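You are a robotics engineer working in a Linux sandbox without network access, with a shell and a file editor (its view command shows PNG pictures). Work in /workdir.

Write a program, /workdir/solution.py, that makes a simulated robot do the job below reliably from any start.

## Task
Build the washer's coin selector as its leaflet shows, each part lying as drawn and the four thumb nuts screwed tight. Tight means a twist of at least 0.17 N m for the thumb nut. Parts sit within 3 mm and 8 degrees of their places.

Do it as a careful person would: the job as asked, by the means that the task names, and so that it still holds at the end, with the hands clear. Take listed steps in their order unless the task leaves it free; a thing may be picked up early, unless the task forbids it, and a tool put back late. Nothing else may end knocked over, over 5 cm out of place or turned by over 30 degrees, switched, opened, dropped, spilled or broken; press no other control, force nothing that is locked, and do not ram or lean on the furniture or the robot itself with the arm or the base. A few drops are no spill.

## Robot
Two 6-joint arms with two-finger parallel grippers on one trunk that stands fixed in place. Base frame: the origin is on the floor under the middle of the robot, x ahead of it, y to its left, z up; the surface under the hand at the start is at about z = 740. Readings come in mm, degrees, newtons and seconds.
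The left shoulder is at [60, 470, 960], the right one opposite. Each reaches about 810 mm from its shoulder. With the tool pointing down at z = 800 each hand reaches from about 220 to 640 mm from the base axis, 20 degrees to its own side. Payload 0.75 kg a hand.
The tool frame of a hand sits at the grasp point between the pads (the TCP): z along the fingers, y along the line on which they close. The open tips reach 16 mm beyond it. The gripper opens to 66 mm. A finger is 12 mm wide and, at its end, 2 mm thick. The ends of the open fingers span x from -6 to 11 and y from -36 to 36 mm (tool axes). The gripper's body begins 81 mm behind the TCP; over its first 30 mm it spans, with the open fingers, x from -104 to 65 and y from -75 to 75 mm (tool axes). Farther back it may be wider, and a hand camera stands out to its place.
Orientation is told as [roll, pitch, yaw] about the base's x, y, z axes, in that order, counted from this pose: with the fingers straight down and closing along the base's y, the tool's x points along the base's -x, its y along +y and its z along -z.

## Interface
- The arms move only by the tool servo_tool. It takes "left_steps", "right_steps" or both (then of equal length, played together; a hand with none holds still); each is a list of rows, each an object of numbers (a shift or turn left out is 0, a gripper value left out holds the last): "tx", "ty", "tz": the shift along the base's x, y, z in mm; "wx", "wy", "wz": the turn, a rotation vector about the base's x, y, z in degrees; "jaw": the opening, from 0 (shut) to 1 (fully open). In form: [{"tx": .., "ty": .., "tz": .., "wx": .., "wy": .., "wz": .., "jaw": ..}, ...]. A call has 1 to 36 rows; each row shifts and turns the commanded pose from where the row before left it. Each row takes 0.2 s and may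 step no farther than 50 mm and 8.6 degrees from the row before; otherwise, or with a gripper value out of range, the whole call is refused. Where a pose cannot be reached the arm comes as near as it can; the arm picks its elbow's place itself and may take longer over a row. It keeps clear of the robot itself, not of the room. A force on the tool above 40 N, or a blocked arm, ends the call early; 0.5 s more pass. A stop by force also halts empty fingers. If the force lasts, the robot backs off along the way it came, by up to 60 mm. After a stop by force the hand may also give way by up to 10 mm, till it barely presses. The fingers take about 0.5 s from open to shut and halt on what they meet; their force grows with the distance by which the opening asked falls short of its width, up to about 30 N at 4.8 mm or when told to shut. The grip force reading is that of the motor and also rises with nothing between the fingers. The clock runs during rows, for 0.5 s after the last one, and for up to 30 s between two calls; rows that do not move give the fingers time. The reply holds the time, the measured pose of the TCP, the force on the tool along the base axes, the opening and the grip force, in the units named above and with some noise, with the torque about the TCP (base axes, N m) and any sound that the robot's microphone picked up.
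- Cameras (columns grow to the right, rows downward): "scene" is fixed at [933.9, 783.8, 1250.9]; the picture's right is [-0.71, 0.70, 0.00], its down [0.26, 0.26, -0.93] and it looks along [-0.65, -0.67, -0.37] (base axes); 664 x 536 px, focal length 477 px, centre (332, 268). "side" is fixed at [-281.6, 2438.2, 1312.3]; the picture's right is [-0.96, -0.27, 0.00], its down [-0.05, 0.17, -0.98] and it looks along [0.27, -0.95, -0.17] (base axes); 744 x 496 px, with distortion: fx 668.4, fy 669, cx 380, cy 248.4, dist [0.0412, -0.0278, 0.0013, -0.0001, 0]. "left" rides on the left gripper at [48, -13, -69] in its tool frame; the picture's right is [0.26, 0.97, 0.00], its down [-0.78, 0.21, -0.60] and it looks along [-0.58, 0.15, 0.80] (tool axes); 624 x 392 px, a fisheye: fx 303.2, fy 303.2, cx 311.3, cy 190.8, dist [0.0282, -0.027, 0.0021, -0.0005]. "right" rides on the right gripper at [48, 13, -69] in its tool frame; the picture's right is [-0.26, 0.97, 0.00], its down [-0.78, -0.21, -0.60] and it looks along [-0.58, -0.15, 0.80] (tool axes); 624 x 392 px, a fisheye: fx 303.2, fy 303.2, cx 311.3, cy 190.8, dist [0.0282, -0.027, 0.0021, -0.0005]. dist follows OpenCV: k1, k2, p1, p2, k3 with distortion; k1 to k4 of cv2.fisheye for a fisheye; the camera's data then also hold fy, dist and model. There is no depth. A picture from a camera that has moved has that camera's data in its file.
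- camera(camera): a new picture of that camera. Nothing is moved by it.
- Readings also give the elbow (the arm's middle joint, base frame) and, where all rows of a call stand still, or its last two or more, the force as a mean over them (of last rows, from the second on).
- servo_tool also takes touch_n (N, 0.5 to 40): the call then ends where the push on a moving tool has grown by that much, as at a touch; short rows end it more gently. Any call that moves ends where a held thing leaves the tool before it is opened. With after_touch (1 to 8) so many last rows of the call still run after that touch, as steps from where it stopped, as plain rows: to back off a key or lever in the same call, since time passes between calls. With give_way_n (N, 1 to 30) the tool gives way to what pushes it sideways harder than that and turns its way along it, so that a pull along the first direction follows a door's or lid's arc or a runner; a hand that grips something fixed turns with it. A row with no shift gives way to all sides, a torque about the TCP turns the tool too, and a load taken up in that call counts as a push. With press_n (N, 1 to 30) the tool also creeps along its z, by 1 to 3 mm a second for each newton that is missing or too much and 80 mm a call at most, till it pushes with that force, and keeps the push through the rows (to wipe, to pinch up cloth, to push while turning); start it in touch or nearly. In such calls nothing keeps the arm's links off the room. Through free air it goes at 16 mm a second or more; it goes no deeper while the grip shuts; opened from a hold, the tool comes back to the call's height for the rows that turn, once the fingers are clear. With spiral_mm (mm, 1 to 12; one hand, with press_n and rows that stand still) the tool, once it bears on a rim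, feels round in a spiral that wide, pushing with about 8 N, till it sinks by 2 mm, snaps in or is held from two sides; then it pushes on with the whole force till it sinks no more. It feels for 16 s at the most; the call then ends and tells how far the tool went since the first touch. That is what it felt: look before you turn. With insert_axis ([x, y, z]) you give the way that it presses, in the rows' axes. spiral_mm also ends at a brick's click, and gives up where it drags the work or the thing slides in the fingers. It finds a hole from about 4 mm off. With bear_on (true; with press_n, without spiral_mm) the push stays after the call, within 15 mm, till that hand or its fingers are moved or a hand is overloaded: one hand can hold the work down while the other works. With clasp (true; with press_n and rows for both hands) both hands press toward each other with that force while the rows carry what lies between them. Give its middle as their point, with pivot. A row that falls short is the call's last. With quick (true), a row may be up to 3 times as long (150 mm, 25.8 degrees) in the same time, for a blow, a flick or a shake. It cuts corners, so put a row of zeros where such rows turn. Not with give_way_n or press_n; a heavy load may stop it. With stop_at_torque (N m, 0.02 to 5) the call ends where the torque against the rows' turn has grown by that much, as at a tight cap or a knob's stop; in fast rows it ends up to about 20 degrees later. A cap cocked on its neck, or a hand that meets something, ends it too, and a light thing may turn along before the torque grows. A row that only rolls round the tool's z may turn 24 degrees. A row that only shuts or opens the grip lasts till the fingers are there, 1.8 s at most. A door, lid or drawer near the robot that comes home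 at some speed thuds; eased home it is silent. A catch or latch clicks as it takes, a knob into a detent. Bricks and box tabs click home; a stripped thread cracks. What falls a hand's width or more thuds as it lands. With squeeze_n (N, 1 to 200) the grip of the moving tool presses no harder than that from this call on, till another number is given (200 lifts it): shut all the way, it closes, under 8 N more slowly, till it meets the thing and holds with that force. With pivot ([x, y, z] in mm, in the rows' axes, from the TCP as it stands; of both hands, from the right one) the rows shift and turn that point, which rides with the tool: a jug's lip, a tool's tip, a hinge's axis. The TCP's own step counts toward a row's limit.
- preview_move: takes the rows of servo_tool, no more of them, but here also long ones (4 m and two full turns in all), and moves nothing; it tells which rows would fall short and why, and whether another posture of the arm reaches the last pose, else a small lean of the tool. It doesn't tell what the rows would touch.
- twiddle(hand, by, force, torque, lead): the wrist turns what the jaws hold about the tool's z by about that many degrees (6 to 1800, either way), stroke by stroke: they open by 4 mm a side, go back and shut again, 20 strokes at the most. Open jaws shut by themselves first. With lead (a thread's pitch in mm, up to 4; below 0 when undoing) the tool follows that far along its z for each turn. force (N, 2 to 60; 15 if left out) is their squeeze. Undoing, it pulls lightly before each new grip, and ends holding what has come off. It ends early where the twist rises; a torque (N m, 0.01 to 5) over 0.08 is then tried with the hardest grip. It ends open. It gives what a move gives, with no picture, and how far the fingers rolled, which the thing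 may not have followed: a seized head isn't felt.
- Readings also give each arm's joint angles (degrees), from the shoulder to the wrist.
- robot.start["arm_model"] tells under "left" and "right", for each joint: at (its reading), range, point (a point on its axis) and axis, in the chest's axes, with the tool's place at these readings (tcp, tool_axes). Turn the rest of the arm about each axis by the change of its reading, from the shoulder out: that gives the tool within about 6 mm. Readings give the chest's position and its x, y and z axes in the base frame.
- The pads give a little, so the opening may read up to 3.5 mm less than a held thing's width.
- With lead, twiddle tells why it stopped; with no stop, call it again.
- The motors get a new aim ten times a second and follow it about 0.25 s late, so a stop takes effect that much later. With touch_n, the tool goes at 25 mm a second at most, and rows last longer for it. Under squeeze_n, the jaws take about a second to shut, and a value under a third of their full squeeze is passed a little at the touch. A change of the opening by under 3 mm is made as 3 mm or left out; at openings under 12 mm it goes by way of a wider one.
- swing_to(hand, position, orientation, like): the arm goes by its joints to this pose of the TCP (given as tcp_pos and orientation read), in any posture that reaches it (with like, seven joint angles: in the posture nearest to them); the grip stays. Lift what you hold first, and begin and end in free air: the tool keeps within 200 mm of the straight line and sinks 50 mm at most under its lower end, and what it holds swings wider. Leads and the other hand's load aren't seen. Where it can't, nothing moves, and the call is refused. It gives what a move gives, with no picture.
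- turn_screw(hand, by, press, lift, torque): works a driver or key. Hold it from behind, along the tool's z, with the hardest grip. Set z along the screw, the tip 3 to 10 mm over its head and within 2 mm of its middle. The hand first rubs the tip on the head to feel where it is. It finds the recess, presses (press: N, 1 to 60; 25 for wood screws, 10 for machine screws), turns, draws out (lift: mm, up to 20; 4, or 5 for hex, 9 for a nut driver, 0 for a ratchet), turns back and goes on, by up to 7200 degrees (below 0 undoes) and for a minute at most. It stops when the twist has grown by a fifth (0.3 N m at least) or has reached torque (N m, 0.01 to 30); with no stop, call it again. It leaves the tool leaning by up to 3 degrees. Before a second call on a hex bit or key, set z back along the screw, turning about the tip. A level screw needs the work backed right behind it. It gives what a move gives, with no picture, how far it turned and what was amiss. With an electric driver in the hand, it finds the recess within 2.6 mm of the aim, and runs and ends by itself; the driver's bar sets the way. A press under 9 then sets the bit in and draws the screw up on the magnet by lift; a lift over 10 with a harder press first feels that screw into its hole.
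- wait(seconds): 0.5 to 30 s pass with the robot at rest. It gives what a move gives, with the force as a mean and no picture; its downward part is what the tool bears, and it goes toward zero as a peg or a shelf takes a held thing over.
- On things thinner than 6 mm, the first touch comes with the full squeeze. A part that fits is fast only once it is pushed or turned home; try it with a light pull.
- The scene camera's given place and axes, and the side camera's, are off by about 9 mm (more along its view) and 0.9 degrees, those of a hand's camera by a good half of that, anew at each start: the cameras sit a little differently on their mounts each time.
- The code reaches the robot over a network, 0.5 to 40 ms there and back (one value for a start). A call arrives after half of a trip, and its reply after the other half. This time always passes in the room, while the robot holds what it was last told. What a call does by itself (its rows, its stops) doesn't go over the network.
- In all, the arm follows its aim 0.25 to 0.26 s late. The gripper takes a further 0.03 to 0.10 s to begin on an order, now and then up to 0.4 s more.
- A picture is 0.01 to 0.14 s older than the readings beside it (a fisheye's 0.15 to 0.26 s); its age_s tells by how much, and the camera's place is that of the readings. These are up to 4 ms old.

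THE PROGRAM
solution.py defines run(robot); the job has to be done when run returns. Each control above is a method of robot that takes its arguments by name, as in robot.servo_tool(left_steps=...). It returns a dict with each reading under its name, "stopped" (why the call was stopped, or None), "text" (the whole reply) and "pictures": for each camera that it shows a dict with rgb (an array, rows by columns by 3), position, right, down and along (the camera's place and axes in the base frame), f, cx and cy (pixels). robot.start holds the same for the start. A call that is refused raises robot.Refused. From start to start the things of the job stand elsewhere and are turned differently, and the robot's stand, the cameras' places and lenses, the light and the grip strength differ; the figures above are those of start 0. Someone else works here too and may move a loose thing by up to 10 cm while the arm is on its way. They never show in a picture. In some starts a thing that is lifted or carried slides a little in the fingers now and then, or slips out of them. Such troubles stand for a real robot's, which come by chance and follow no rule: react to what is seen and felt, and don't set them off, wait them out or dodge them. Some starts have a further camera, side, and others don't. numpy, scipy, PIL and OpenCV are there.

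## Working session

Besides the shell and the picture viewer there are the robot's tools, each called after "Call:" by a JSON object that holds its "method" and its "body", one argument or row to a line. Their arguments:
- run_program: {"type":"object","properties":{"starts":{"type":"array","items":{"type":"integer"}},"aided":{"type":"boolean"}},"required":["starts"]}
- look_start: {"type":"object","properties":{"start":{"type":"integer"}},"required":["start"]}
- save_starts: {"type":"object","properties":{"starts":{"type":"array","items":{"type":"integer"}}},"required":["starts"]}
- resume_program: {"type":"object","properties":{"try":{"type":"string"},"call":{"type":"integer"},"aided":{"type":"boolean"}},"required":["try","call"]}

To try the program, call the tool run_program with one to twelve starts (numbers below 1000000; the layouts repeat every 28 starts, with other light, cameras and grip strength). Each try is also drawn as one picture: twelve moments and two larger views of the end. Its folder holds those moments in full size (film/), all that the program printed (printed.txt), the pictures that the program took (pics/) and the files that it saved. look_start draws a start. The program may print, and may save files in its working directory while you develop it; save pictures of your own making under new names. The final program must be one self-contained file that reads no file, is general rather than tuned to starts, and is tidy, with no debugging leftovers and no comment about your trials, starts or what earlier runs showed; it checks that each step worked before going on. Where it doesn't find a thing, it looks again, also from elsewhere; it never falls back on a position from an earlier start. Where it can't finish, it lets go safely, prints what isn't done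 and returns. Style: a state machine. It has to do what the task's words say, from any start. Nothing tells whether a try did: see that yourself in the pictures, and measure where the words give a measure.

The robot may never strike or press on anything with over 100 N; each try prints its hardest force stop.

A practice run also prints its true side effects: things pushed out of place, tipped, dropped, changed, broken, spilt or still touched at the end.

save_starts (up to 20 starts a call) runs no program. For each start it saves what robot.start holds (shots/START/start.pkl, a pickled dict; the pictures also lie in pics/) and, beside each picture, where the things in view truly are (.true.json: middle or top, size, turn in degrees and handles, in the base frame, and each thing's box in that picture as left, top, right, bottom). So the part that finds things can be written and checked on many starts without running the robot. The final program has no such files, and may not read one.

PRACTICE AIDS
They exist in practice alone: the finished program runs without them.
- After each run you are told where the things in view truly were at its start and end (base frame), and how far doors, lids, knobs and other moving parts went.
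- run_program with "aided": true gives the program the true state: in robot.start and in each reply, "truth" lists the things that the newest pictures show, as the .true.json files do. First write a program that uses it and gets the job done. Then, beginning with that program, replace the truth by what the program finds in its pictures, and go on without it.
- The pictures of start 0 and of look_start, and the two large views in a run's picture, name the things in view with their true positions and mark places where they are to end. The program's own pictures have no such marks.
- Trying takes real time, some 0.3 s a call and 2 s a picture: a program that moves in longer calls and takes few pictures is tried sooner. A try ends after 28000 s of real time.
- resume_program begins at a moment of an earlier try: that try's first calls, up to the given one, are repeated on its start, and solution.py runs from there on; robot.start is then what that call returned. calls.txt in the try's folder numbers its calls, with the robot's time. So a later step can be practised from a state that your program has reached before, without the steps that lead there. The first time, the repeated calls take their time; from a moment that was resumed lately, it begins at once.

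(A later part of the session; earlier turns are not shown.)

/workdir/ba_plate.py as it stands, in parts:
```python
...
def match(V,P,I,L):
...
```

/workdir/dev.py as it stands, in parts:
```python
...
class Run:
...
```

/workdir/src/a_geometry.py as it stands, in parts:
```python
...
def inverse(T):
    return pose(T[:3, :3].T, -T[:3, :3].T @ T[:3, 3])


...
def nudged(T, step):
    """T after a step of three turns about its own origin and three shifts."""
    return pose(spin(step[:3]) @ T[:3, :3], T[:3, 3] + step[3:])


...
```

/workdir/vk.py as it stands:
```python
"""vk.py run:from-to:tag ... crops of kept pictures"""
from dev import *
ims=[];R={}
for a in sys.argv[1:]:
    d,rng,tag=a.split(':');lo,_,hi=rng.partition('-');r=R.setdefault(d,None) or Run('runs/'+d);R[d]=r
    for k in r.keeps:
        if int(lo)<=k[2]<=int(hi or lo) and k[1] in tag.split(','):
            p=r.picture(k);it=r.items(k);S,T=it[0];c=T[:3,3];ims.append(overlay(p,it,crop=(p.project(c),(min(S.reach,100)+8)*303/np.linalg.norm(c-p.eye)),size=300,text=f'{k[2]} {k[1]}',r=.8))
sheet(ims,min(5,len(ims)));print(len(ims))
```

View /workdir/pics/m1.png

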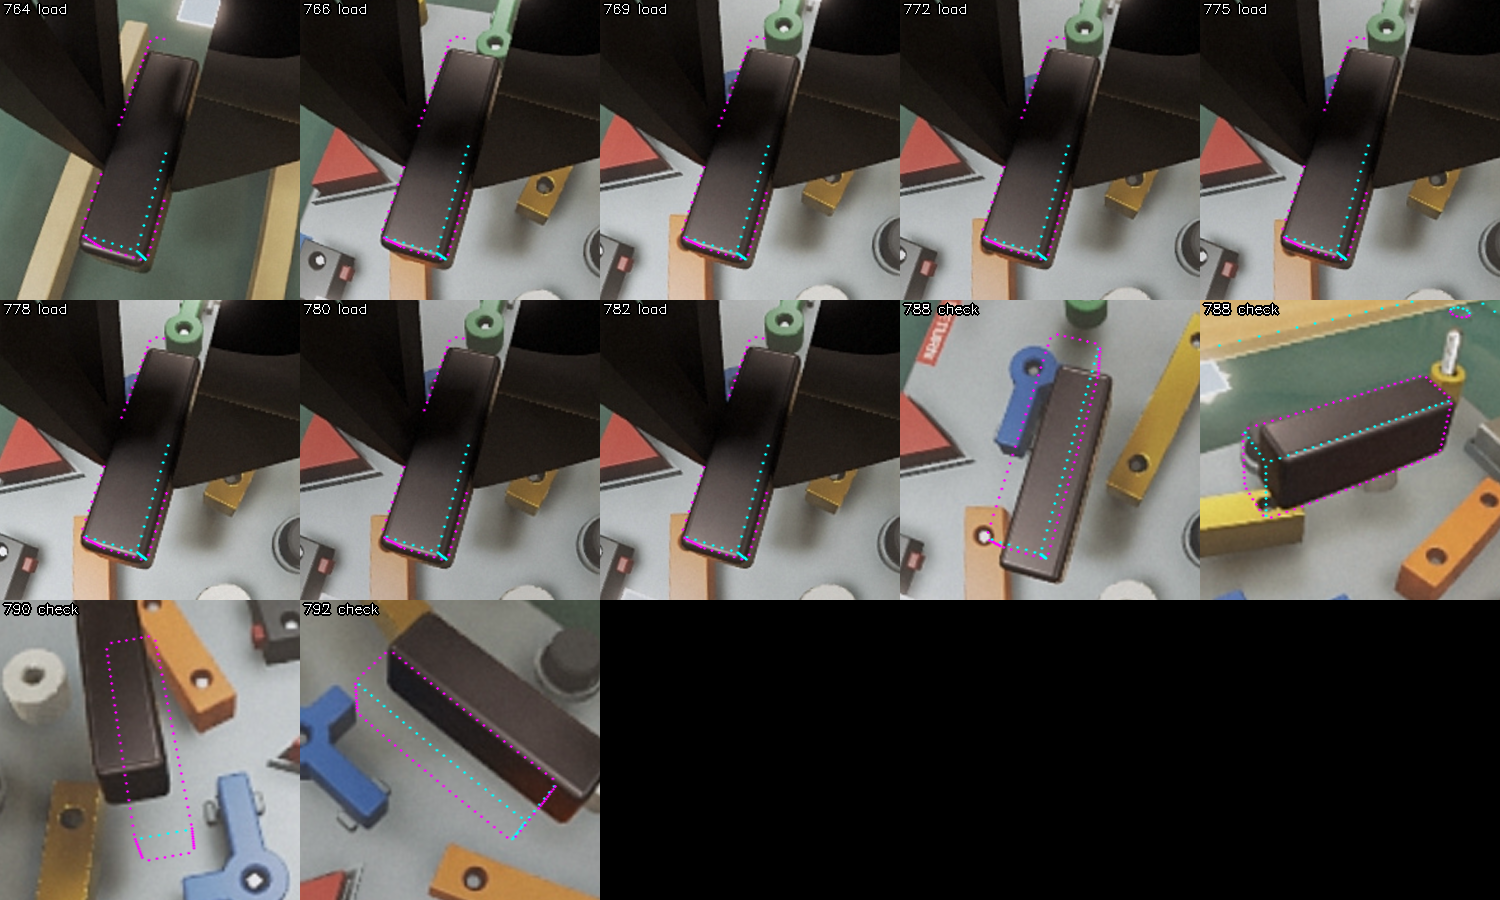

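```bash
cd /workdir && sed -n 125,272p src/h_finding.py
```

```text
            for R in attitudes(kind, up, min(15, 190 / kind.shape.reach)):
                z = resting_height(kind, tilt @ R, floor)
                score, T = picture.best_shift(kind.shape, along_ray(picture, pose(tilt @ R, place), z), span)
                found.append((score, along_ray(picture, T, z)))
    return sorted(found, key=lambda entry: -entry[0])


def lying_prior(world, kind, T):
    """How far a part's pose may be from one that is guessed from its support."""
    at_edge = abs(world.mat_depth(T[:3, 3]) + kind.shape.reach / 2) < kind.shape.reach / 2 + 8
    if at_edge or world.plate_depth(T[:3, 3]) > -kind.shape.reach and kind is not COVER:
        return stiffness([5, 5, 8], [10, 10, 2])
    return stiffness([0.6, 0.6, 8], [10, 10, 1.2])


def refit(world, kind, picture, T, span_mm):
    """Fits the part to a picture, from a pose that may be off sideways by span_mm."""
    span = int(span_mm * picture.focal[0] / np.linalg.norm(T[:3, 3] - picture.eye))
    T = along_ray(picture, picture.best_shift(kind.shape, T, span)[1], T[2, 3])
    fits = [fit_pose(kind.shape, [picture], T @ like, lying_prior(world, kind, T), (4, 3, 2)) for like in kind.lookalikes]
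    return max(fits, key=lambda fit: fit.score)


def best_views(pictures, place, count):
    """The pictures that show the place and its surroundings from nearest."""
    around = place + np.array([[0, 0, 0], [14, 0, 0], [-14, 0, 0], [0, 14, 0], [0, -14, 0]])
    clear = [picture for picture in pictures if picture.shows(around).all()]
    return sorted(clear, key=lambda picture: np.linalg.norm(picture.eye - place))[:count]


def tinted(tint, colours):
    """The share of the colours that have the tint. Those that glare may have paled count less."""
    hue, saturation, value = cv2.cvtColor(np.float32(colours).reshape(1, -1, 3) / 255, cv2.COLOR_RGB2HSV)[0].T
    hue, saturation_fits, value_fits = ((x >= low) & (x <= high + 0.01)
                                        for x, (low, high) in zip(((hue + 90) % 360 - 90, saturation, value), tint))
    hue |= saturation < 0.13
    paled = (value > 0.6) & (saturation < 0.5) & (hue & (value < 0.85) if tint in (DARK, WHITE, STEEL) else hue | (value > 0.97))
    return float(np.maximum(hue & saturation_fits & value_fits, 0.45 * paled).mean())


def likeness(kind, picture, fit):
    """From 0 to 1: how much what the picture shows at the fitted pose looks like such a part."""
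    inner = carry(fit.T, np.vstack([(cloud_of(solid)[::3] - solid.middle) * 0.7 + solid.middle for solid in kind.shape.solids]))
    inner = inner[picture.shows(inner) & (inner[:, 2] > fit.T[2, 3] + 3 if kind.shape.is_polished else True)]
    if len(inner) < 5:
        return 0.0
    share = tinted(kind.tint, picture.colours(picture.project(inner)))
    if kind is SWITCH:
        button = picture.project(carry(fit.T, (cloud_of(kind.shape.solids[1]) - [-8, 8, 0]) * 0.6 + [-8, 8.5, 0]))
        share = min(share, 0.45) + min(tinted(RED, picture.colours(button)), 0.3) / 2
    return (fit.score + fit.weakest) / 2 * min(1.0, 0.4 + share)


def recognise(world, kind, views, place, span_mm=14):
    """The likeliest part of this kind near the place."""
    def best_among(rests):
        best = Thing(kind, pose(t=place))
        for _, T in candidates(world, kind, views[0], place, span_mm, rests)[:4]:
            fit = refit(world, kind, views[0], T, 1)
            score = likeness(kind, views[0], fit)
            best = Thing(kind, fit.T, score) if score > best.score else best
        others = [likeness(kind, view, refit(world, kind, view, best.T, 8)) for view in views[1:]]
        best.score = np.mean(sorted([best.score, *others])[-2:])
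        return best

    upright = best_among([EZ])
    tipped = [up for up in rests_of(kind)[1:] if mass_height(kind, up) < 12.5]
    if not tipped or upright.score > 0.62 and world.mat_depth(place) > 10:
        return upright
    other = best_among(tipped)
    other.score -= 0.06
    return max(upright, other, key=lambda thing: thing.score)


def find_again(world, thing, picture):
    """The part near its known pose. That pose is preferred to other ways of lying which look much the same."""
    fit = refit(world, thing.kind, picture, thing.T, 12)
    same = Thing(thing.kind, fit.T, likeness(thing.kind, picture, fit))
    if same.score > 0.62:
        return same
    other = recognise(world, thing.kind, [picture], thing.T[:3, 3])
    return other if other.score > same.score + 0.07 else same


def find_at_seat(world, thing, pictures):
    """A fitted part, from pictures that are told in the plate's frame: in its seat, hanging over it, cocked on its
    pocket's rim or upside down."""
    kind, seat = thing.kind, thing.seat
    others = world.fitted_blockers(np.eye(4), without=thing) + [(POCKETS, np.eye(4), 2.0)]
    views = [picture.placed(picture.camera, picture.blockers + others) for picture in pictures]
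    rises = {0.0, kind.short_of_seat or 4.0, kind.catch}
    starts, prior = [(shifted(seat, rise * EZ), 0.04 * (rise <= kind.short_of_seat)) for rise in rises], stiffness(3, 2.5)
    if kind.catch == POCKET_TOP:
        cocked = (turned(seat, spin(EZ * turn) @ EX * 14, seat[:3, 3] - 3 * EZ) for turn in range(0, 360, 45))
        starts, prior = starts + [(shifted(T, 2 * EZ), 0.0) for T in cocked], stiffness(1, 0.6)
    if kind is NUT:
        starts += [(T @ pose(spin(180 * EX)), 0.0) for T, _ in starts]
    finds = []
    for start, bonus in starts:
        fit = fit_pose(kind.shape, views, start, prior, (5, 3, 2))
        share = np.median([likeness(kind, view, Fit(fit.T, 1.0, 1.0)) for view in views])
        finds.append(Thing(kind, fit.T, fit.score * share + bonus))
    return max(finds, key=lambda found: found.score)


def is_home(thing, found):
    step = step_between(thing.seat, found.T)
    return (found.score > 0.3 and np.linalg.norm(step[:3]) < 7 and np.linalg.norm(step[3:5]) < 2.8
            and -4 < step[5] < 2.3 + (0 if thing.is_tight else thing.kind.short_of_seat))


def overlap(world, a, b, gap=0.0):
    """Whether two parts come nearer to each other than the gap."""
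    A, B = world.pose_of(a), world.pose_of(b)
    return np.linalg.norm(A[:3, 3] - B[:3, 3]) < a.kind.shape.reach + b.kind.shape.reach + gap and \
        a.kind.shape.distance(carry(inverse(A) @ B, cloud_of(b.kind.shape))).min() < gap


# The anvil's plain outline is matched by many things, and the clear cover's faint one is never matched well.
ALLOWANCES = {ANVIL: -0.08, COVER: 0.08}


def take_stock(world, pictures, near=None, with_plate=False):
    """Adds the missing parts that the pictures show to the world. Returns the finds that are too doubtful for that."""
    def accept(things, least):
        for thing in sorted(things, key=lambda thing: -thing.score):
            if (thing.score > least and world.missing(thing.kind) and not world.explains(thing.T[:3, 3], 5)
                    and not any(overlap(world, thing, other, -1.0) for other in world.things)):
                world.things.append(thing)
                note("  found", thing.kind.name, thing.score, thing.T[:3, 3], "tilt", angle(thing.T[:3, 2], EZ))  #D

    places = [place for place in odd_places(*odd_map(world, pictures, with_plate)) if world.wall_gap(place) > 4]
    if near is not None:
        places = [place for place in places if 8 < np.linalg.norm(place - near) < 40] + [near]
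    finds, disc = [], level_grid(np.eye(4), *[np.arange(-10, 11, 2.0)] * 2)
    for place in places:
        views = best_views(pictures, place, 3)
        if views and not world.explains(place):
            kinds = [kind for kind in KINDS if world.missing(kind)
                     and max(tinted(kind.tint, view.colours(view.project(place + disc))) for view in views) > 0.12]
            things = [recognise(world, kind, views, place) for kind in kinds]
            for thing in things:
                thing.score += ALLOWANCES.get(thing.kind, 0.0)
            accept(things, 0.72)
            finds += things
    note("  finds", *[f"{t.kind.name} {t.score:.2f} {t.T[:2, 3].round()};" for t in sorted(finds, key=lambda t: -t.score) if t not in world.things][:8])  #D
    accept(finds, 0.6 if near is None else 0.45)
    return [thing for thing in finds if thing.score > 0.25 and thing not in world.things]
```

```bash
cd /workdir && cat > t44.py <<'EOF'
from dev import *
import re
def nums(s): return [float(x) for x in re.findall(r'-?\d+\.?\d*(?:e-?\d+)?',s)]
rows=[]
for d in sorted(glob.glob('runs/'+sys.argv[1]+'*')):
    R=Run(d);L=[(int(m[1]),m[2]) for m in (re.match(r'\[(\d+)\] +(.*)',l) for l in open(d+'/notes.txt')) if m]
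    for i,(n,t) in enumerate(L):
        if t.startswith('grip '):
            v=nums(t);step=np.array(v[-6:])
            near=[k for k in R.keeps if k[1]=='near' and k[2]<=n][-1];name,P=near[7][0];before=near[5]
            loads=[k for k in R.keeps if k[1]=='load' and n<k[2]<=n+5]
            if not loads: continue
            lt=[tt for nn,tt in L if nn==loads[-1][2] and tt.startswith('load')][0]
            H=inverse(loads[-1][5])@loads[-1][7][0][1]
            a=(inverse(before)@P)[:3,3];b=(inverse(nudged(before,step))@P)[:3,3]
            slid=any(tt.startswith('! slid') for nn,tt in L if n<nn<=n+3)
            rows.append((d[-7:],n,name,H[:3,3]-a,H[:3,3]-b,nums(lt)[0],slid,step[3:],v[0]-v[1]))
for r in rows:
    if r[6] or np.abs(r[3]).max()>3.5: print(r[0],r[1],r[2],'before',r[3][[0,2]],'after',r[4][[0,2]],r[5],'slid'*r[6],r[7])
A=np.array([r[3] for r in rows]);B=np.array([r[4] for r in rows]);S=np.array([r[7] for r in rows])
print(len(rows),'before',A.mean(0),A.std(0),np.median(np.abs(A),0),'after',B.mean(0),B.std(0),np.median(np.abs(B),0),'step',S.mean(0),S.std(0))
for c in (0,2): print(np.polyfit((A-B)[:,c],A[:,c],1))
print('open',np.mean([r[8] for r in rows]))
EOF
python3 t44.py 032; python3 t44.py 030 | tail -4
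```

```text
_start0 156 long ramp before [-2.56 -4.86] after [-0.04 -0.19] 0.73 slid [-1.01 -0.71 -5.22]
_start0 475 spacer before [-1.3  -3.03] after [ 1.04 -0.07] 0.74 slid [-2.44 -0.7  -2.76]
start11 188 short ramp before [ 0.23 -2.5 ] after [0.51 0.18] 0.85 slid [-1.38 -0.35 -2.41]
start11 503 magnet before [-2.06 -2.92] after [-0.36 -0.05] 0.9 slid [-0.77  0.67 -3.21]
start11 524 magnet before [ 1.36 -4.16] after [-0.36 -0.3 ] 0.73  [ 0.53  2.72 -3.25]
start11 657 switch before [-1.61 -3.05] after [ 0.22 -1.02] 0.84 slid [-1.71 -0.21 -2.28]
start11 710 lever before [-1.8  -3.81] after [0.08 0.33] 0.72 slid [-0.93  1.57 -4.13]
start11 762 cradle before [-1.24 -3.06] after [-1.45  1.  ] 0.79 slid [-1.66  2.39 -4.04]
start11 1029 nut before [ 1.87 -3.99] after [-0.96 -0.04] 0.77  [-1.63  2.31 -3.88]
start11 1142 nut before [-1.72 -1.24] after [-0.08  0.02] 0.72 slid [-2.82  0.3  -1.12]
start15 248 magnet before [-2.49  0.03] after [-1.65  3.33] 0.84 slid [-1.59 -0.93 -2.99]
start15 440 spacer before [-1.52 -0.62] after [-0.31 -0.02] 0.74 slid [-1.08  0.51 -0.6 ]
start15 474 spacer before [ 2.63 -4.26] after [ 1.01 -1.2 ] 0.62  [-0.4  -1.22 -3.23]
start15 543 spacer before [-1.65 -2.78] after [ 0.18 -0.31] 0.73 slid [-1.46 -1.01 -2.48]
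start22 123 short ramp before [-1.34 -2.18] after [-0.19 -0.08] 0.86 slid [-0.93 -0.03 -2.19]
start22 161 long ramp before [-3.78 -1.86] after [-1.92  0.94] 0.76 slid [-0.03 -1.81 -3.27]
start22 228 magnet before [ 0.52 -6.24] after [ 1.23 -2.39] 0.75 slid [-0.8  -0.43 -3.84]
start22 285 wedge before [-3.72 -0.34] after [-1.2   2.09] 0.88 slid [ 0.07 -0.62 -3.48]
start22 331 switch before [-1.87 -3.06] after [ 0.68 -0.25] 0.79 slid [-2.13 -0.71 -3.37]
start22 369 lever before [-2.36 -0.83] after [-0.65  0.76] 0.68 slid [-0.9   0.44 -2.14]
start22 391 lever before [-1.59 -1.13] after [-0.27  1.03] 0.81 slid [-1.56  0.32 -2.2 ]
start22 528 spacer before [-1.62 -3.67] after [-0.09  0.44] 0.79 slid [-1.45 -1.81 -4.12]
start22 567 spacer before [-1.43 -2.98] after [-0.14  0.54] 0.69 slid [-0.2   2.75 -2.84]
start22 1107 nut before [ 3.51 -3.6 ] after [ 1.75 -0.58] 0.62 slid [-1.12  0.98 -3.48]
_start3 134 short ramp before [-2.3 -1.1] after [0.42 0.84] 0.84 slid [-2.57 -0.13 -1.96]
_start3 445 cradle before [-4.19 -4.71] after [ 0.15 -1.45] 0.86 slid [-2.79 -0.48 -4.4 ]
_start3 604 spacer before [-6.39  2.94] after [-4.07  5.84] 0.74 slid [-0.83  0.05 -3.65]
_start3 645 cover before [ 0.78 -0.21] after [-0.41  1.39] 0.62 slid [-0.02  0.1  -2.01]
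_start8 151 long ramp before [-1.81 -7.2 ] after [ 1.13 -3.93] 0.85 slid [-2.78  0.98 -4.92]
_start8 331 magnet before [-1.11 -3.16] after [-2.73  1.86] 0.93 slid [-2.78  2.57 -4.4 ]
_start8 386 wedge before [-1.76 -1.09] after [-0.58  0.87] 0.93 slid [ 0.27  1.52 -1.96]
_start8 422 switch before [-0.17 -3.66] after [-0.27  0.73] 0.8 slid [-1.57 -1.08 -4.33]
_start8 616 spacer before [-2.72 -3.04] after [0.22 0.03] 0.85 slid [-1.34  2.44 -3.09]
_start8 762 cover before [-1.24 -4.03] after [-3.28 -1.07] 0.63 slid [-2.    1.74 -3.11]
_start9 111 roller before [-0.45 -1.74] after [0.92 0.57] 0.62 slid [-0.74  0.29 -2.64]
_start9 158 short ramp before [-1.53 -1.61] after [-0.02 -1.13] 0.81 slid [-1.08  1.06 -0.09]
_start9 312 magnet before [-3.6  -3.05] after [-0.48 -0.47] 0.58 slid [-1.51 -0.19 -3.78]
_start9 678 cradle before [-2.75 -1.76] after [-1.77  0.08] 0.7 slid [-1.6   0.93 -2.2 ]
_start9 1197 nut before [ 0.01 -4.15] after [-0.76 -0.09] 0.77 slid [-0.89 -0.9  -4.02]
_start9 1327 nut before [-0.81 -3.53] after [ 0.17 -0.76] 0.79 slid [-1.76 -1.93 -2.92]
155 before [-0.33 -0.   -1.48] [1.41 0.53 1.45] [0.86 0.37 1.29] after [-0.27 -0.11  0.27] [1.07 1.3  1.14] [0.65 0.9  0.57] step [-1.07  0.31 -1.86] [0.98 1.09 1.28]
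[ 0.67 -0.29]
[ 0.78 -0.11]
open -1.0780645161290323
118 before [ 0.01 -0.04 -0.46] [1.38 1.42 1.39] [0.34 0.45 0.6 ] after [ 0.16  0.09 -0.05] [1.53 1.69 1.49] [0.59 0.67 0.55] step [-0.08  0.09 -0.37] [0.87 0.98 0.6 ]
[0.2  0.04]
[ 0.1  -0.42]
open -1.1906779661016946
```

```bash
cd /workdir && cat src/c_vision.py
```

```text
# ------------------------------------------------------------------------------------------------ pictures

class Picture:
    """A picture of a hand camera. `camera` is its pose; `blockers` lists (shape, pose, margin) that may hide things."""

    BINS = 8

    def __init__(self, data, camera, blockers=()):
        self.data, self.rgb = data, data["rgb"]
        self.camera, self.blockers = camera, list(blockers)
        self.focal = np.array([data["f"], data.get("fy", data["f"])])
        self.centre = np.array([data["cx"], data["cy"]])
        self.dist = np.asarray(data["dist"], float)[:4]
        self.size = np.array(self.rgb.shape[1::-1])
        self.smooth = cv2.GaussianBlur(self.rgb.astype(np.float32), (0, 0), 0.7)
        steps = np.linalg.norm(self.smooth[2::3, ::3] - self.smooth[:-2:3, ::3], axis=2) / 2
        self.faint = max(2.0, 2.5 * float(np.percentile(steps[steps > 0], 35)))
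        self._responses = None

    @property
    def eye(self):
        return self.camera[:3, 3]

    def placed(self, camera, blockers):
        """The same picture with another pose of its camera and other blockers."""
        other = copy.copy(self)
        other.camera, other.blockers = camera, list(blockers)
        return other

    def _stretch(self, theta):
        t, k = theta * theta, self.dist
        return 1 + t * (k[0] + t * (k[1] + t * (k[2] + t * k[3])))

    def project(self, points):
        c = (points - self.eye) @ self.camera[:3, :3]
        r = np.maximum(np.hypot(c[..., 0], c[..., 1]), 1e-9)
        theta = np.minimum(np.arctan2(r, c[..., 2]), 1.5)
        return self.centre + self.focal * c[..., :2] * (theta * self._stretch(theta) / r)[..., None]

    def rays(self, pixels):
        xy = (np.asarray(pixels, float) - self.centre) / self.focal
        r = np.maximum(np.linalg.norm(xy, axis=-1, keepdims=True), 1e-9)
        theta = r
        for _ in range(6):
            theta = r / self._stretch(theta)
        return np.concatenate([xy * np.sin(theta) / r, np.cos(theta)], -1) @ self.camera[:3, :3].T

    def onto(self, pixels, z):
        """Where the pixels' rays meet the level plane at height z."""
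        way = self.rays(pixels)
        return self.eye + way * (z - self.eye[2]) / np.minimum(way[..., 2:], -0.02)

    def inside(self, pixels, border=4):
        lit = np.linalg.norm(pixels - self.centre, axis=-1) < 0.52 * self.size[0] - border
        return lit & (pixels >= border).all(-1) & (pixels < self.size - 1 - border).all(-1)

    def shows(self, points, pixels=None):
        seen = self.inside(self.project(points) if pixels is None else pixels)
        for shape, T, margin in self.blockers:
            if seen.any():
                back = inverse(T)
                seen[seen] = ~shape.hides(carry(back, self.eye), carry(back, points[seen]), margin)
        return seen

    def colours(self, pixels):
        if not np.size(pixels):
            return np.zeros((0, 3))
        grid = np.asarray(pixels, np.float32).reshape(-1, np.shape(pixels)[-2], 2)
        found = cv2.remap(self.smooth, grid, None, cv2.INTER_LINEAR, borderMode=cv2.BORDER_REPLICATE)
        return found.reshape(np.shape(pixels)[:-1] + (3,))

    def responses(self):
        """For each of BINS directions, how clearly an edge runs across that direction within a pixel or so."""
        if self._responses is None:
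            image = cv2.GaussianBlur(self.smooth, (0, 0), 0.7)
            gx, gy = (cv2.Sobel(image, cv2.CV_32F, dx, 1 - dx, scale=0.125) for dx in (1, 0))
            xx, yy, xy = (gx * gx).sum(2), (gy * gy).sum(2), (gx * gy).sum(2)
            power = np.sqrt((xx - yy) ** 2 + 4 * xy ** 2) + 1e-6
            strength = power / (power + self.faint ** 2)
            crest = strength * np.sqrt(power / cv2.dilate(power, np.ones((5, 5))))
            maps = []
            for k in range(self.BINS):
                double = 2 * np.pi * k / self.BINS
                along = np.maximum(((xx - yy) * np.cos(double) + 2 * xy * np.sin(double)) / power, 0)
                maps.append(cv2.dilate(np.uint8(255 * crest * along * along), np.ones((3, 3))))
            self._responses = np.array(maps)
        return self._responses

    def trace(self, shape, T):
        """The visible edge samples of a shape: points, pixels, normals (outward on silhouettes), silhouette flags."""
        points, outward, visible = shape.outline(carry(inverse(T), self.eye))
        if shape.is_polished:
            visible &= np.maximum(shape.edges[:, 6:9] @ T[2, :3], shape.edges[:, 9:12] @ T[2, :3]) > 0.6
        points = carry(T, points[visible])
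        pixels = self.project(points)
        seen = self.shows(points, pixels)
        points, pixels, outward = points[seen], pixels[seen], outward[visible][seen] @ T[:3, :3].T
        along = self.project(points + 0.2 * shape.edges[visible, 3:6][seen] @ T[:3, :3].T) - pixels
        normals = unit(along[:, ::-1] * [-1, 1])
        flip = ((self.project(points + 0.2 * outward) - pixels) * normals).sum(1) < 0
        normals[flip] *= -1
        return points, pixels, normals, outward.any(1)

    def nearest_edges(self, pixels, normals, span):
        """Along each normal, the offset of the likeliest edge within span pixels, and how clear it is (0 to 1)."""
        s = np.arange(-span - 1, span + 1.01, 0.5)
        grid = pixels[:, None] + s[None, :, None] * normals[:, None]
        side = normals[:, None, ::-1] * [-1.2, 1.2]
        before, middle, after = (self.colours(grid + k * side) for k in (-1, 0, 1))
        profile = (before + middle + after) / 3
        slope = np.linalg.norm(profile[:, 2:] - profile[:, :-2], axis=2)
        lengthwise = np.linalg.norm(after - before, axis=2)[:, 2:-2] / 2.4
        peak, s = slope[:, 1:-1], s[2:-2]
        clear = peak ** 2 / (peak ** 2 + self.faint ** 2 + 4 * lengthwise ** 2)
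        clear *= (peak >= slope[:, :-2]) & (peak > slope[:, 2:])
        worth = clear * np.sqrt(peak / (peak.max(1, keepdims=True) + 1e-6)) * np.exp(-2 * (s / span) ** 2)
        i, j = np.arange(len(pixels)), worth.argmax(1)
        a, b, c = slope[i, j], slope[i, j + 1], slope[i, j + 2]
        return s[j] + np.clip(0.25 * (a - c) / np.minimum(a - 2 * b + c, -1e-6), -0.3, 0.3), clear[i, j]

    def best_shift(self, shape, T, span):
        """Slides the shape's edges over the picture by up to span pixels. Returns the best score and pose."""
        _, pixels, normals, _ = self.trace(shape, T)
        if len(pixels) < 12:
            return 0.0, T
        every = max(1, len(pixels) // 90)
        bins = np.round(np.arctan2(normals[:, 1], normals[:, 0]) * self.BINS / np.pi).astype(int) % self.BINS
        steps = np.arange(-span, span + 1, 1 if span <= 8 else 2)
        u, v = (np.clip(pixels[::every, k, None].round().astype(int) + steps, 0, self.size[k] - 1) for k in (0, 1))
        scores = self.responses()[bins[::every, None, None], v[:, :, None], u[:, None, :]].mean(0) / 255
        row, column = np.unravel_index(scores.argmax(), scores.shape)
        middle = pixels.mean(0)
        old, new = self.rays([middle, middle + [steps[column], steps[row]]])
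        return float(scores[row, column]), shifted(T, (new - old) * np.linalg.norm(T[:3, 3] - self.eye))


class Fit:
    """A fitted pose with its covariance. `score` is the share of its edges that the pictures confirm, and `weakest`
    is that share among the edges of the least confirmed direction."""

    def __init__(self, T, score=0.0, weakest=0.0, count=0, covariance=np.eye(6) * 1e4):
        self.T, self.score, self.weakest, self.count, self.covariance = T, score, weakest, count, covariance


SWELLING = 0.2
DIRECTIONS = np.array([np.cos(np.arange(6) * np.pi / 6), np.sin(np.arange(6) * np.pi / 6)])


def fit_pose(shape, pictures, T, weights, spans=(6, 4, 3, 2), expected=None):
    """Draws the shape's edges onto those of the pictures, held by a prior of the given weights about `expected`.

    Blur and glare let a thing look a little larger or smaller than it is; that swelling is a seventh unknown."""
    expected = T if expected is None else expected
    prior = block_diag(weights.T @ weights, SWELLING ** -2)
    result = Fit(T)
    for span in spans:
        seen = []
        for picture in pictures:
            points, pixels, normals, silhouette = picture.trace(shape, T)
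            if len(points) >= 6:
                offsets, clear = picture.nearest_edges(pixels, normals, span)
                slopes = np.stack([((picture.project(points + 0.05 * e) - pixels) * normals).sum(1) / 0.05
                                   for e in np.eye(3)], 1)
                J = np.c_[np.radians(np.cross(points - T[:3, 3], slopes)), slopes, silhouette * np.linalg.norm(slopes, axis=1)]
                seen.append((J, offsets, clear, np.where(silhouette | shape.is_polished, 1.0, 0.5), normals))
        if not seen:
            return Fit(T)
        J, offsets, clear, worth, normals = (np.concatenate(column) for column in zip(*seen))
        noise = 0.4 * np.sqrt(max(1.0, len(J) / 40))
        off_prior, step = np.r_[step_between(expected, T), 0], np.zeros(7)
        for scale in (span / 2, span / 3, span / 4):
            w = worth * clear / (1 + ((offsets - J @ step) / max(scale, 0.6)) ** 2) / noise ** 2
            information = J.T @ (J * w[:, None]) + prior
            step = np.linalg.solve(information, J.T @ (w * offsets) - prior @ off_prior)
        T, step[6] = nudged(T, step[:6]), np.clip(step[6], -2 * SWELLING, 2 * SWELLING)
        agree = clear * np.exp(-0.5 * ((offsets - J @ step) / 0.9) ** 2)
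        shares = worth[:, None] * (normals @ DIRECTIONS) ** 6
        result = Fit(T, float(agree @ worth / worth.sum()), float((agree @ shares / (shares.sum(0) + 0.5)).min()), len(J),
                     np.linalg.inv(information)[:6, :6])
    return result
```

```bash
cd /workdir && awk -F'[][]' '$2>=512 && $2<=615' runs/032_start11/notes.txt | grep -v " sight " | cut -c1-190 | head -100; python3 vk.py 032_start11:520-600:load
```

```text
[512] == choose magnet left
[512]   plan magnet left cost 3.59 seat leans 15.00 15.07 width 16 [340.88  12.52 758.  ]
[512] == approach magnet left
[515]   seen 0.71 [-0.67 -0.02 -0.    2.86  1.64 -1.18]
[515] == grasp magnet left
[519]   down [-0.14  0.05  0.25  0.23 -0.88 -0.28] trim [-0.03 -0.18  0.33  0.13 -0.1   0.13]
[519]   near 0.87 0.81 [-3.35  1.07 -0.73  0.5   1.23 -1.14]
[522]   down [ 0.37 -0.02 -0.22 -0.16 -0.62  0.05] trim [ 0.05 -0.24  0.44  0.   -0.14  0.12]
[522]   near 0.77 0.68 [-3.38  1.62  0.71  0.37  0.46 -0.1 ]
[523]   gentle 15.40 8.00 [ 0.29  0.11  0.19  0.52  2.82 -3.25]
[524]   grip 14.70 of 16 29.00 [ 0.29  0.11  0.19  0.53  2.72 -3.25]
[526]   load 0.76 0.62 [-1.17 -2.94  0.27  0.96  0.44 -3.53] [ 4.91  0.44 13.57]
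[526] == carry magnet left
[528]   load 0.73 0.51 [ 0.08 -1.13 -0.01  0.4  -0.01 -0.63] [ 5.31  0.43 12.94]
[528] == insert magnet left
[531]   down [-0.03  0.07 -0.06 -0.02  1.21 -1.3 ] trim [-0.1   0.32 -0.85  0.09  0.51 -0.15]
[531]   load 0.73 0.67 [-0.2  -0.58  0.05  0.76  0.03 -1.06] [ 5.67  0.47 12.51]
[534]   down [ 0.2   0.21 -0.07 -0.33 -0.02 -0.18] trim [-0.09  0.37 -0.9   0.09  0.57 -0.18]
[534]   load 0.77 0.44 [ 0.22 -1.09 -0.04  0.39 -0.03 -0.63] [ 5.3   0.41 12.94]
[537]   down [-0.1  -0.39 -0.12  0.71 -0.23  1.81] trim [-0.07  0.39 -0.74 -0.01  0.48 -0.23]
[537]   load 0.74 0.38 [ 0.04 -0.96 -0.    0.38 -0.02 -0.6 ] [ 5.29  0.42 12.97]
[540]   down [ 0.13  0.32  0.33 -1.49  1.29 -4.21] trim [-0.08  0.38 -0.9   0.02  0.67 -0.04]
[540]   load 0.74 0.34 [-0.66 -1.14  0.14  0.39  0.05 -0.73] [ 5.31  0.49 12.84]
[543]   down [ 0.05  0.02  0.01 -0.71  0.21  0.32] trim [-0.06  0.45 -0.9  -0.    0.6  -0.01]
[543]   load 0.76 0.36 [ 0.11 -1.06 -0.02  0.41 -0.02 -0.65] [ 5.32  0.42 12.92]
[545]   load 0.75 0.52 [-0.06 -0.94  0.02  0.43  0.02 -0.68] [ 5.34  0.46 12.89]
[545]   peck 0 [2.19 0.68 6.92] catch 4.00
[546]    >> servo_tool stopped in row 4 (left hand): the force on the tool passed its limit at 40 N (the readings are from after the stop); the commanded pose is now the measured one
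[547]   load 0.75 0.55 [-0.02 -0.81  0.01  0.51  0.01 -0.71] [ 5.42  0.44 12.86]
[547]   peck 0 [ 3.52 -1.46 16.15] catch 4.00
[549] == insert magnet left
[552]   down [ 0.05 -0.05 -0.08 -0.37  0.74 -1.29] trim [-0.06  0.47 -0.9  -0.03  0.66 -0.06]
[552]   load 0.73 0.46 [-0.1  -1.07  0.02  0.34  0.   -0.58] [ 5.26  0.44 12.99]
[555]   down [-0.1   0.15 -0.12 -0.89  0.2  -0.5 ] trim [-0.08  0.52 -0.9   0.09  0.65 -0.16]
[555]   load 0.76 0.33 [ 0.07 -1.12 -0.01  0.42 -0.01 -0.69] [ 5.33  0.43 12.88]
[558]   down [-0.01 -0.04  0.07  0.09  1.04 -0.09] trim [-0.12  0.56 -0.9   0.08  0.6  -0.16]
[558]   load 0.78 0.57 [-0.35 -1.02  0.08  0.42  0.01 -0.69] [ 5.33  0.45 12.87]
[561]   down [ 0.11  0.24  0.04 -1.48  0.49 -4.22] trim [-0.1   0.55 -0.9   0.12  0.89 -0.11]
[561]   load 0.68 0.24 [ 0.04 -1.36 -0.    0.34 -0.01 -0.65] [ 5.25  0.43 12.92]
[564]   down [-0.19 -0.1  -0.03 -0.84  0.27  3.4 ] trim [-0.1   0.79 -0.9   0.17  0.65 -0.13]
[564]   load 0.77 0.50 [-0.24 -0.93  0.06  0.43  0.01 -0.68] [ 5.35  0.45 12.89]
[565]    >> swing_to stopped (left hand): the force on the tool passed its limit at 40 N (the readings are from after the stop); the commanded pose is now the measured one
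[566]   load 0.73 0.48 [-0.08 -0.92  0.02  0.4   0.01 -0.62] [ 5.31  0.45 12.94]
[566] ! peck 0 [ 2.61 -2.42 23.16] catch 4.00
[568]    >> servo_tool stopped in row 21 (left hand): the force on the tool passed its limit at 40 N (the readings are from after the stop); the commanded pose is now the measured one
[569]   load 0.73 0.27 [ 0.37 -0.67 -0.08  0.21 -0.05 -0.48] [ 5.12  0.39 13.09]
[569] ! peck 0 [0.17 0.38 4.54] catch 4.00
[571] == insert magnet left
[573]    >> swing_to stopped (left hand): the force on the tool passed its limit at 40 N (the readings are from after the stop); the commanded pose is now the measured one
[574]   down [-0.83 -1.11  0.27  4.48 -3.74 22.89] trim [-0.1   0.79 -0.9   0.17  0.65 -0.13]
[574]   load 0.81 0.65 [-0.35  0.3   0.08  0.34  0.02 -0.75] [ 5.25  0.46 12.82]
[577]   down [ 0.38  0.13  0.14  2.68 -2.02 14.18] trim [-0.07  0.9  -0.36  0.03  0.16 -0.01]
[577]   load 0.72 0.48 [-0.47  0.03  0.1   0.28  0.03 -0.72] [ 5.19  0.46 12.85]
[578]    >> swing_to stopped (left hand): the force on the tool passed its limit at 40 N (the readings are from after the stop); the commanded pose is now the measured one
[579]    >> swing_to stopped (left hand): the force on the tool passed its limit at 40 N (the readings are from after the stop); the commanded pose is now the measured one
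[580]   down [ 0.31  0.17  0.05  1.86 -1.56 12.43] trim [-0.07  0.9  -0.36  0.03  0.16 -0.01]
[580]   load 0.71 0.47 [-0.16  0.2   0.03  0.35 -0.   -0.74] [ 5.26  0.43 12.83]
[583]   down [ 0.24  0.28 -0.05  2.36 -2.03 14.01] trim [-0.07  0.9  -0.9   0.03  0.57 -0.04]
[583]   load 0.71 0.49 [-0.21  0.11  0.04  0.26  0.   -0.68] [ 5.17  0.44 12.88]
[584]    >> swing_to stopped (left hand): the force on the tool passed its limit at 40 N (the readings are from after the stop); the commanded pose is now the measured one
[585]    >> swing_to stopped (left hand): the force on the tool passed its limit at 40 N (the readings are from after the stop); the commanded pose is now the measured one
[586]   down [-0.21 -0.33 -0.02  4.29 -3.06 26.82] trim [-0.07  0.9  -0.9   0.03  0.57 -0.04]
[586]   load 0.77 0.66 [-0.44  0.33  0.1   0.31  0.02 -0.69] [ 5.22  0.45 12.88]
[588]   load 0.74 0.61 [-0.35  0.21  0.08  0.4   0.05 -0.87] [ 5.31  0.48 12.7 ]
[588] ! peck None [ 2.45 -2.35  1.28] catch 4.00
[589]    >> servo_tool the left tool went since the first touch: [7.8, -1.4, 20.1] | stopped in row 3 (left hand): the force on the tool passed its limit at 40 N (the readings are from after
[590]   load 0.80 0.59 [-0.2   0.31  0.04  0.4   0.04 -0.84] [ 5.31  0.48 12.72]
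[590] ! peck None [10.26 -3.87 21.48] catch 4.00
[592] == insert magnet left
[595]   down [ 0.11  0.42 -0.04 -2.05 -0.3  -5.08] trim [-0.03  0.65 -0.9   0.15  0.64 -0.04]
[595]   load 0.73 0.56 [ 0.13  1.   -0.04  0.22  0.01 -0.74] [ 5.13  0.45 12.83]
[598]   down [ 0.81  1.06 -0.12 -0.51  0.78 -5.33] trim [-0.07  0.28 -0.73  0.24  0.62 -0.17]
[598]   load 0.68 0.30 [-0.51  0.72  0.11  0.35  0.06 -1.16] [ 5.26  0.5  12.41]
[601]   down [ 0.87  0.8   0.2  -1.37  2.47 -4.44] trim [-0.09  0.23 -0.9   0.14  0.66 -0.05]
[601]   load 0.73 0.52 [-0.36  0.95  0.08  0.2   0.03 -0.89] [ 5.11  0.47 12.68]
[604]   down [ 1.    1.04  0.15  0.19  0.83 -0.01] trim [-0.11  0.07 -0.57  0.1   0.34  0.02]
[604]   load 0.76 0.47 [-0.25  1.03  0.05  0.22  0.04 -0.92] [ 5.13  0.47 12.64]
[607]   down [ 0.82  0.9  -0.04  0.14 -0.25  0.84] trim [-0.1   0.04 -0.42  0.09  0.23 -0.  ]
[607]   load 0.73 0.31 [ 0.28  0.89 -0.07  0.16  0.01 -0.85] [ 5.07  0.44 12.72]
[609]   load 0.63 0.48 [ 0.45  0.74 -0.11  0.14 -0.04 -0.76] [ 5.05  0.4  12.81]
[609] ! peck 1 [ 2.03 -0.03  1.58] catch 4.00
[609] == put_home magnet left
[610]   home [ 0.89  0.55 -0.21  1.91 -0.22  1.39]
[612] == check magnet left
[615]   CHECK magnet 2 0.72 [ 0.7  -1.33 -0.1  -0.04 -0.29 -0.76]
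[615] == choose magnet left
[615]   plan wedge right cost 6.12 seat leans 20.45 19.62 width 22.90 [ 560.45 -114.53  758.12]
[615] == approach wedge left
25
```

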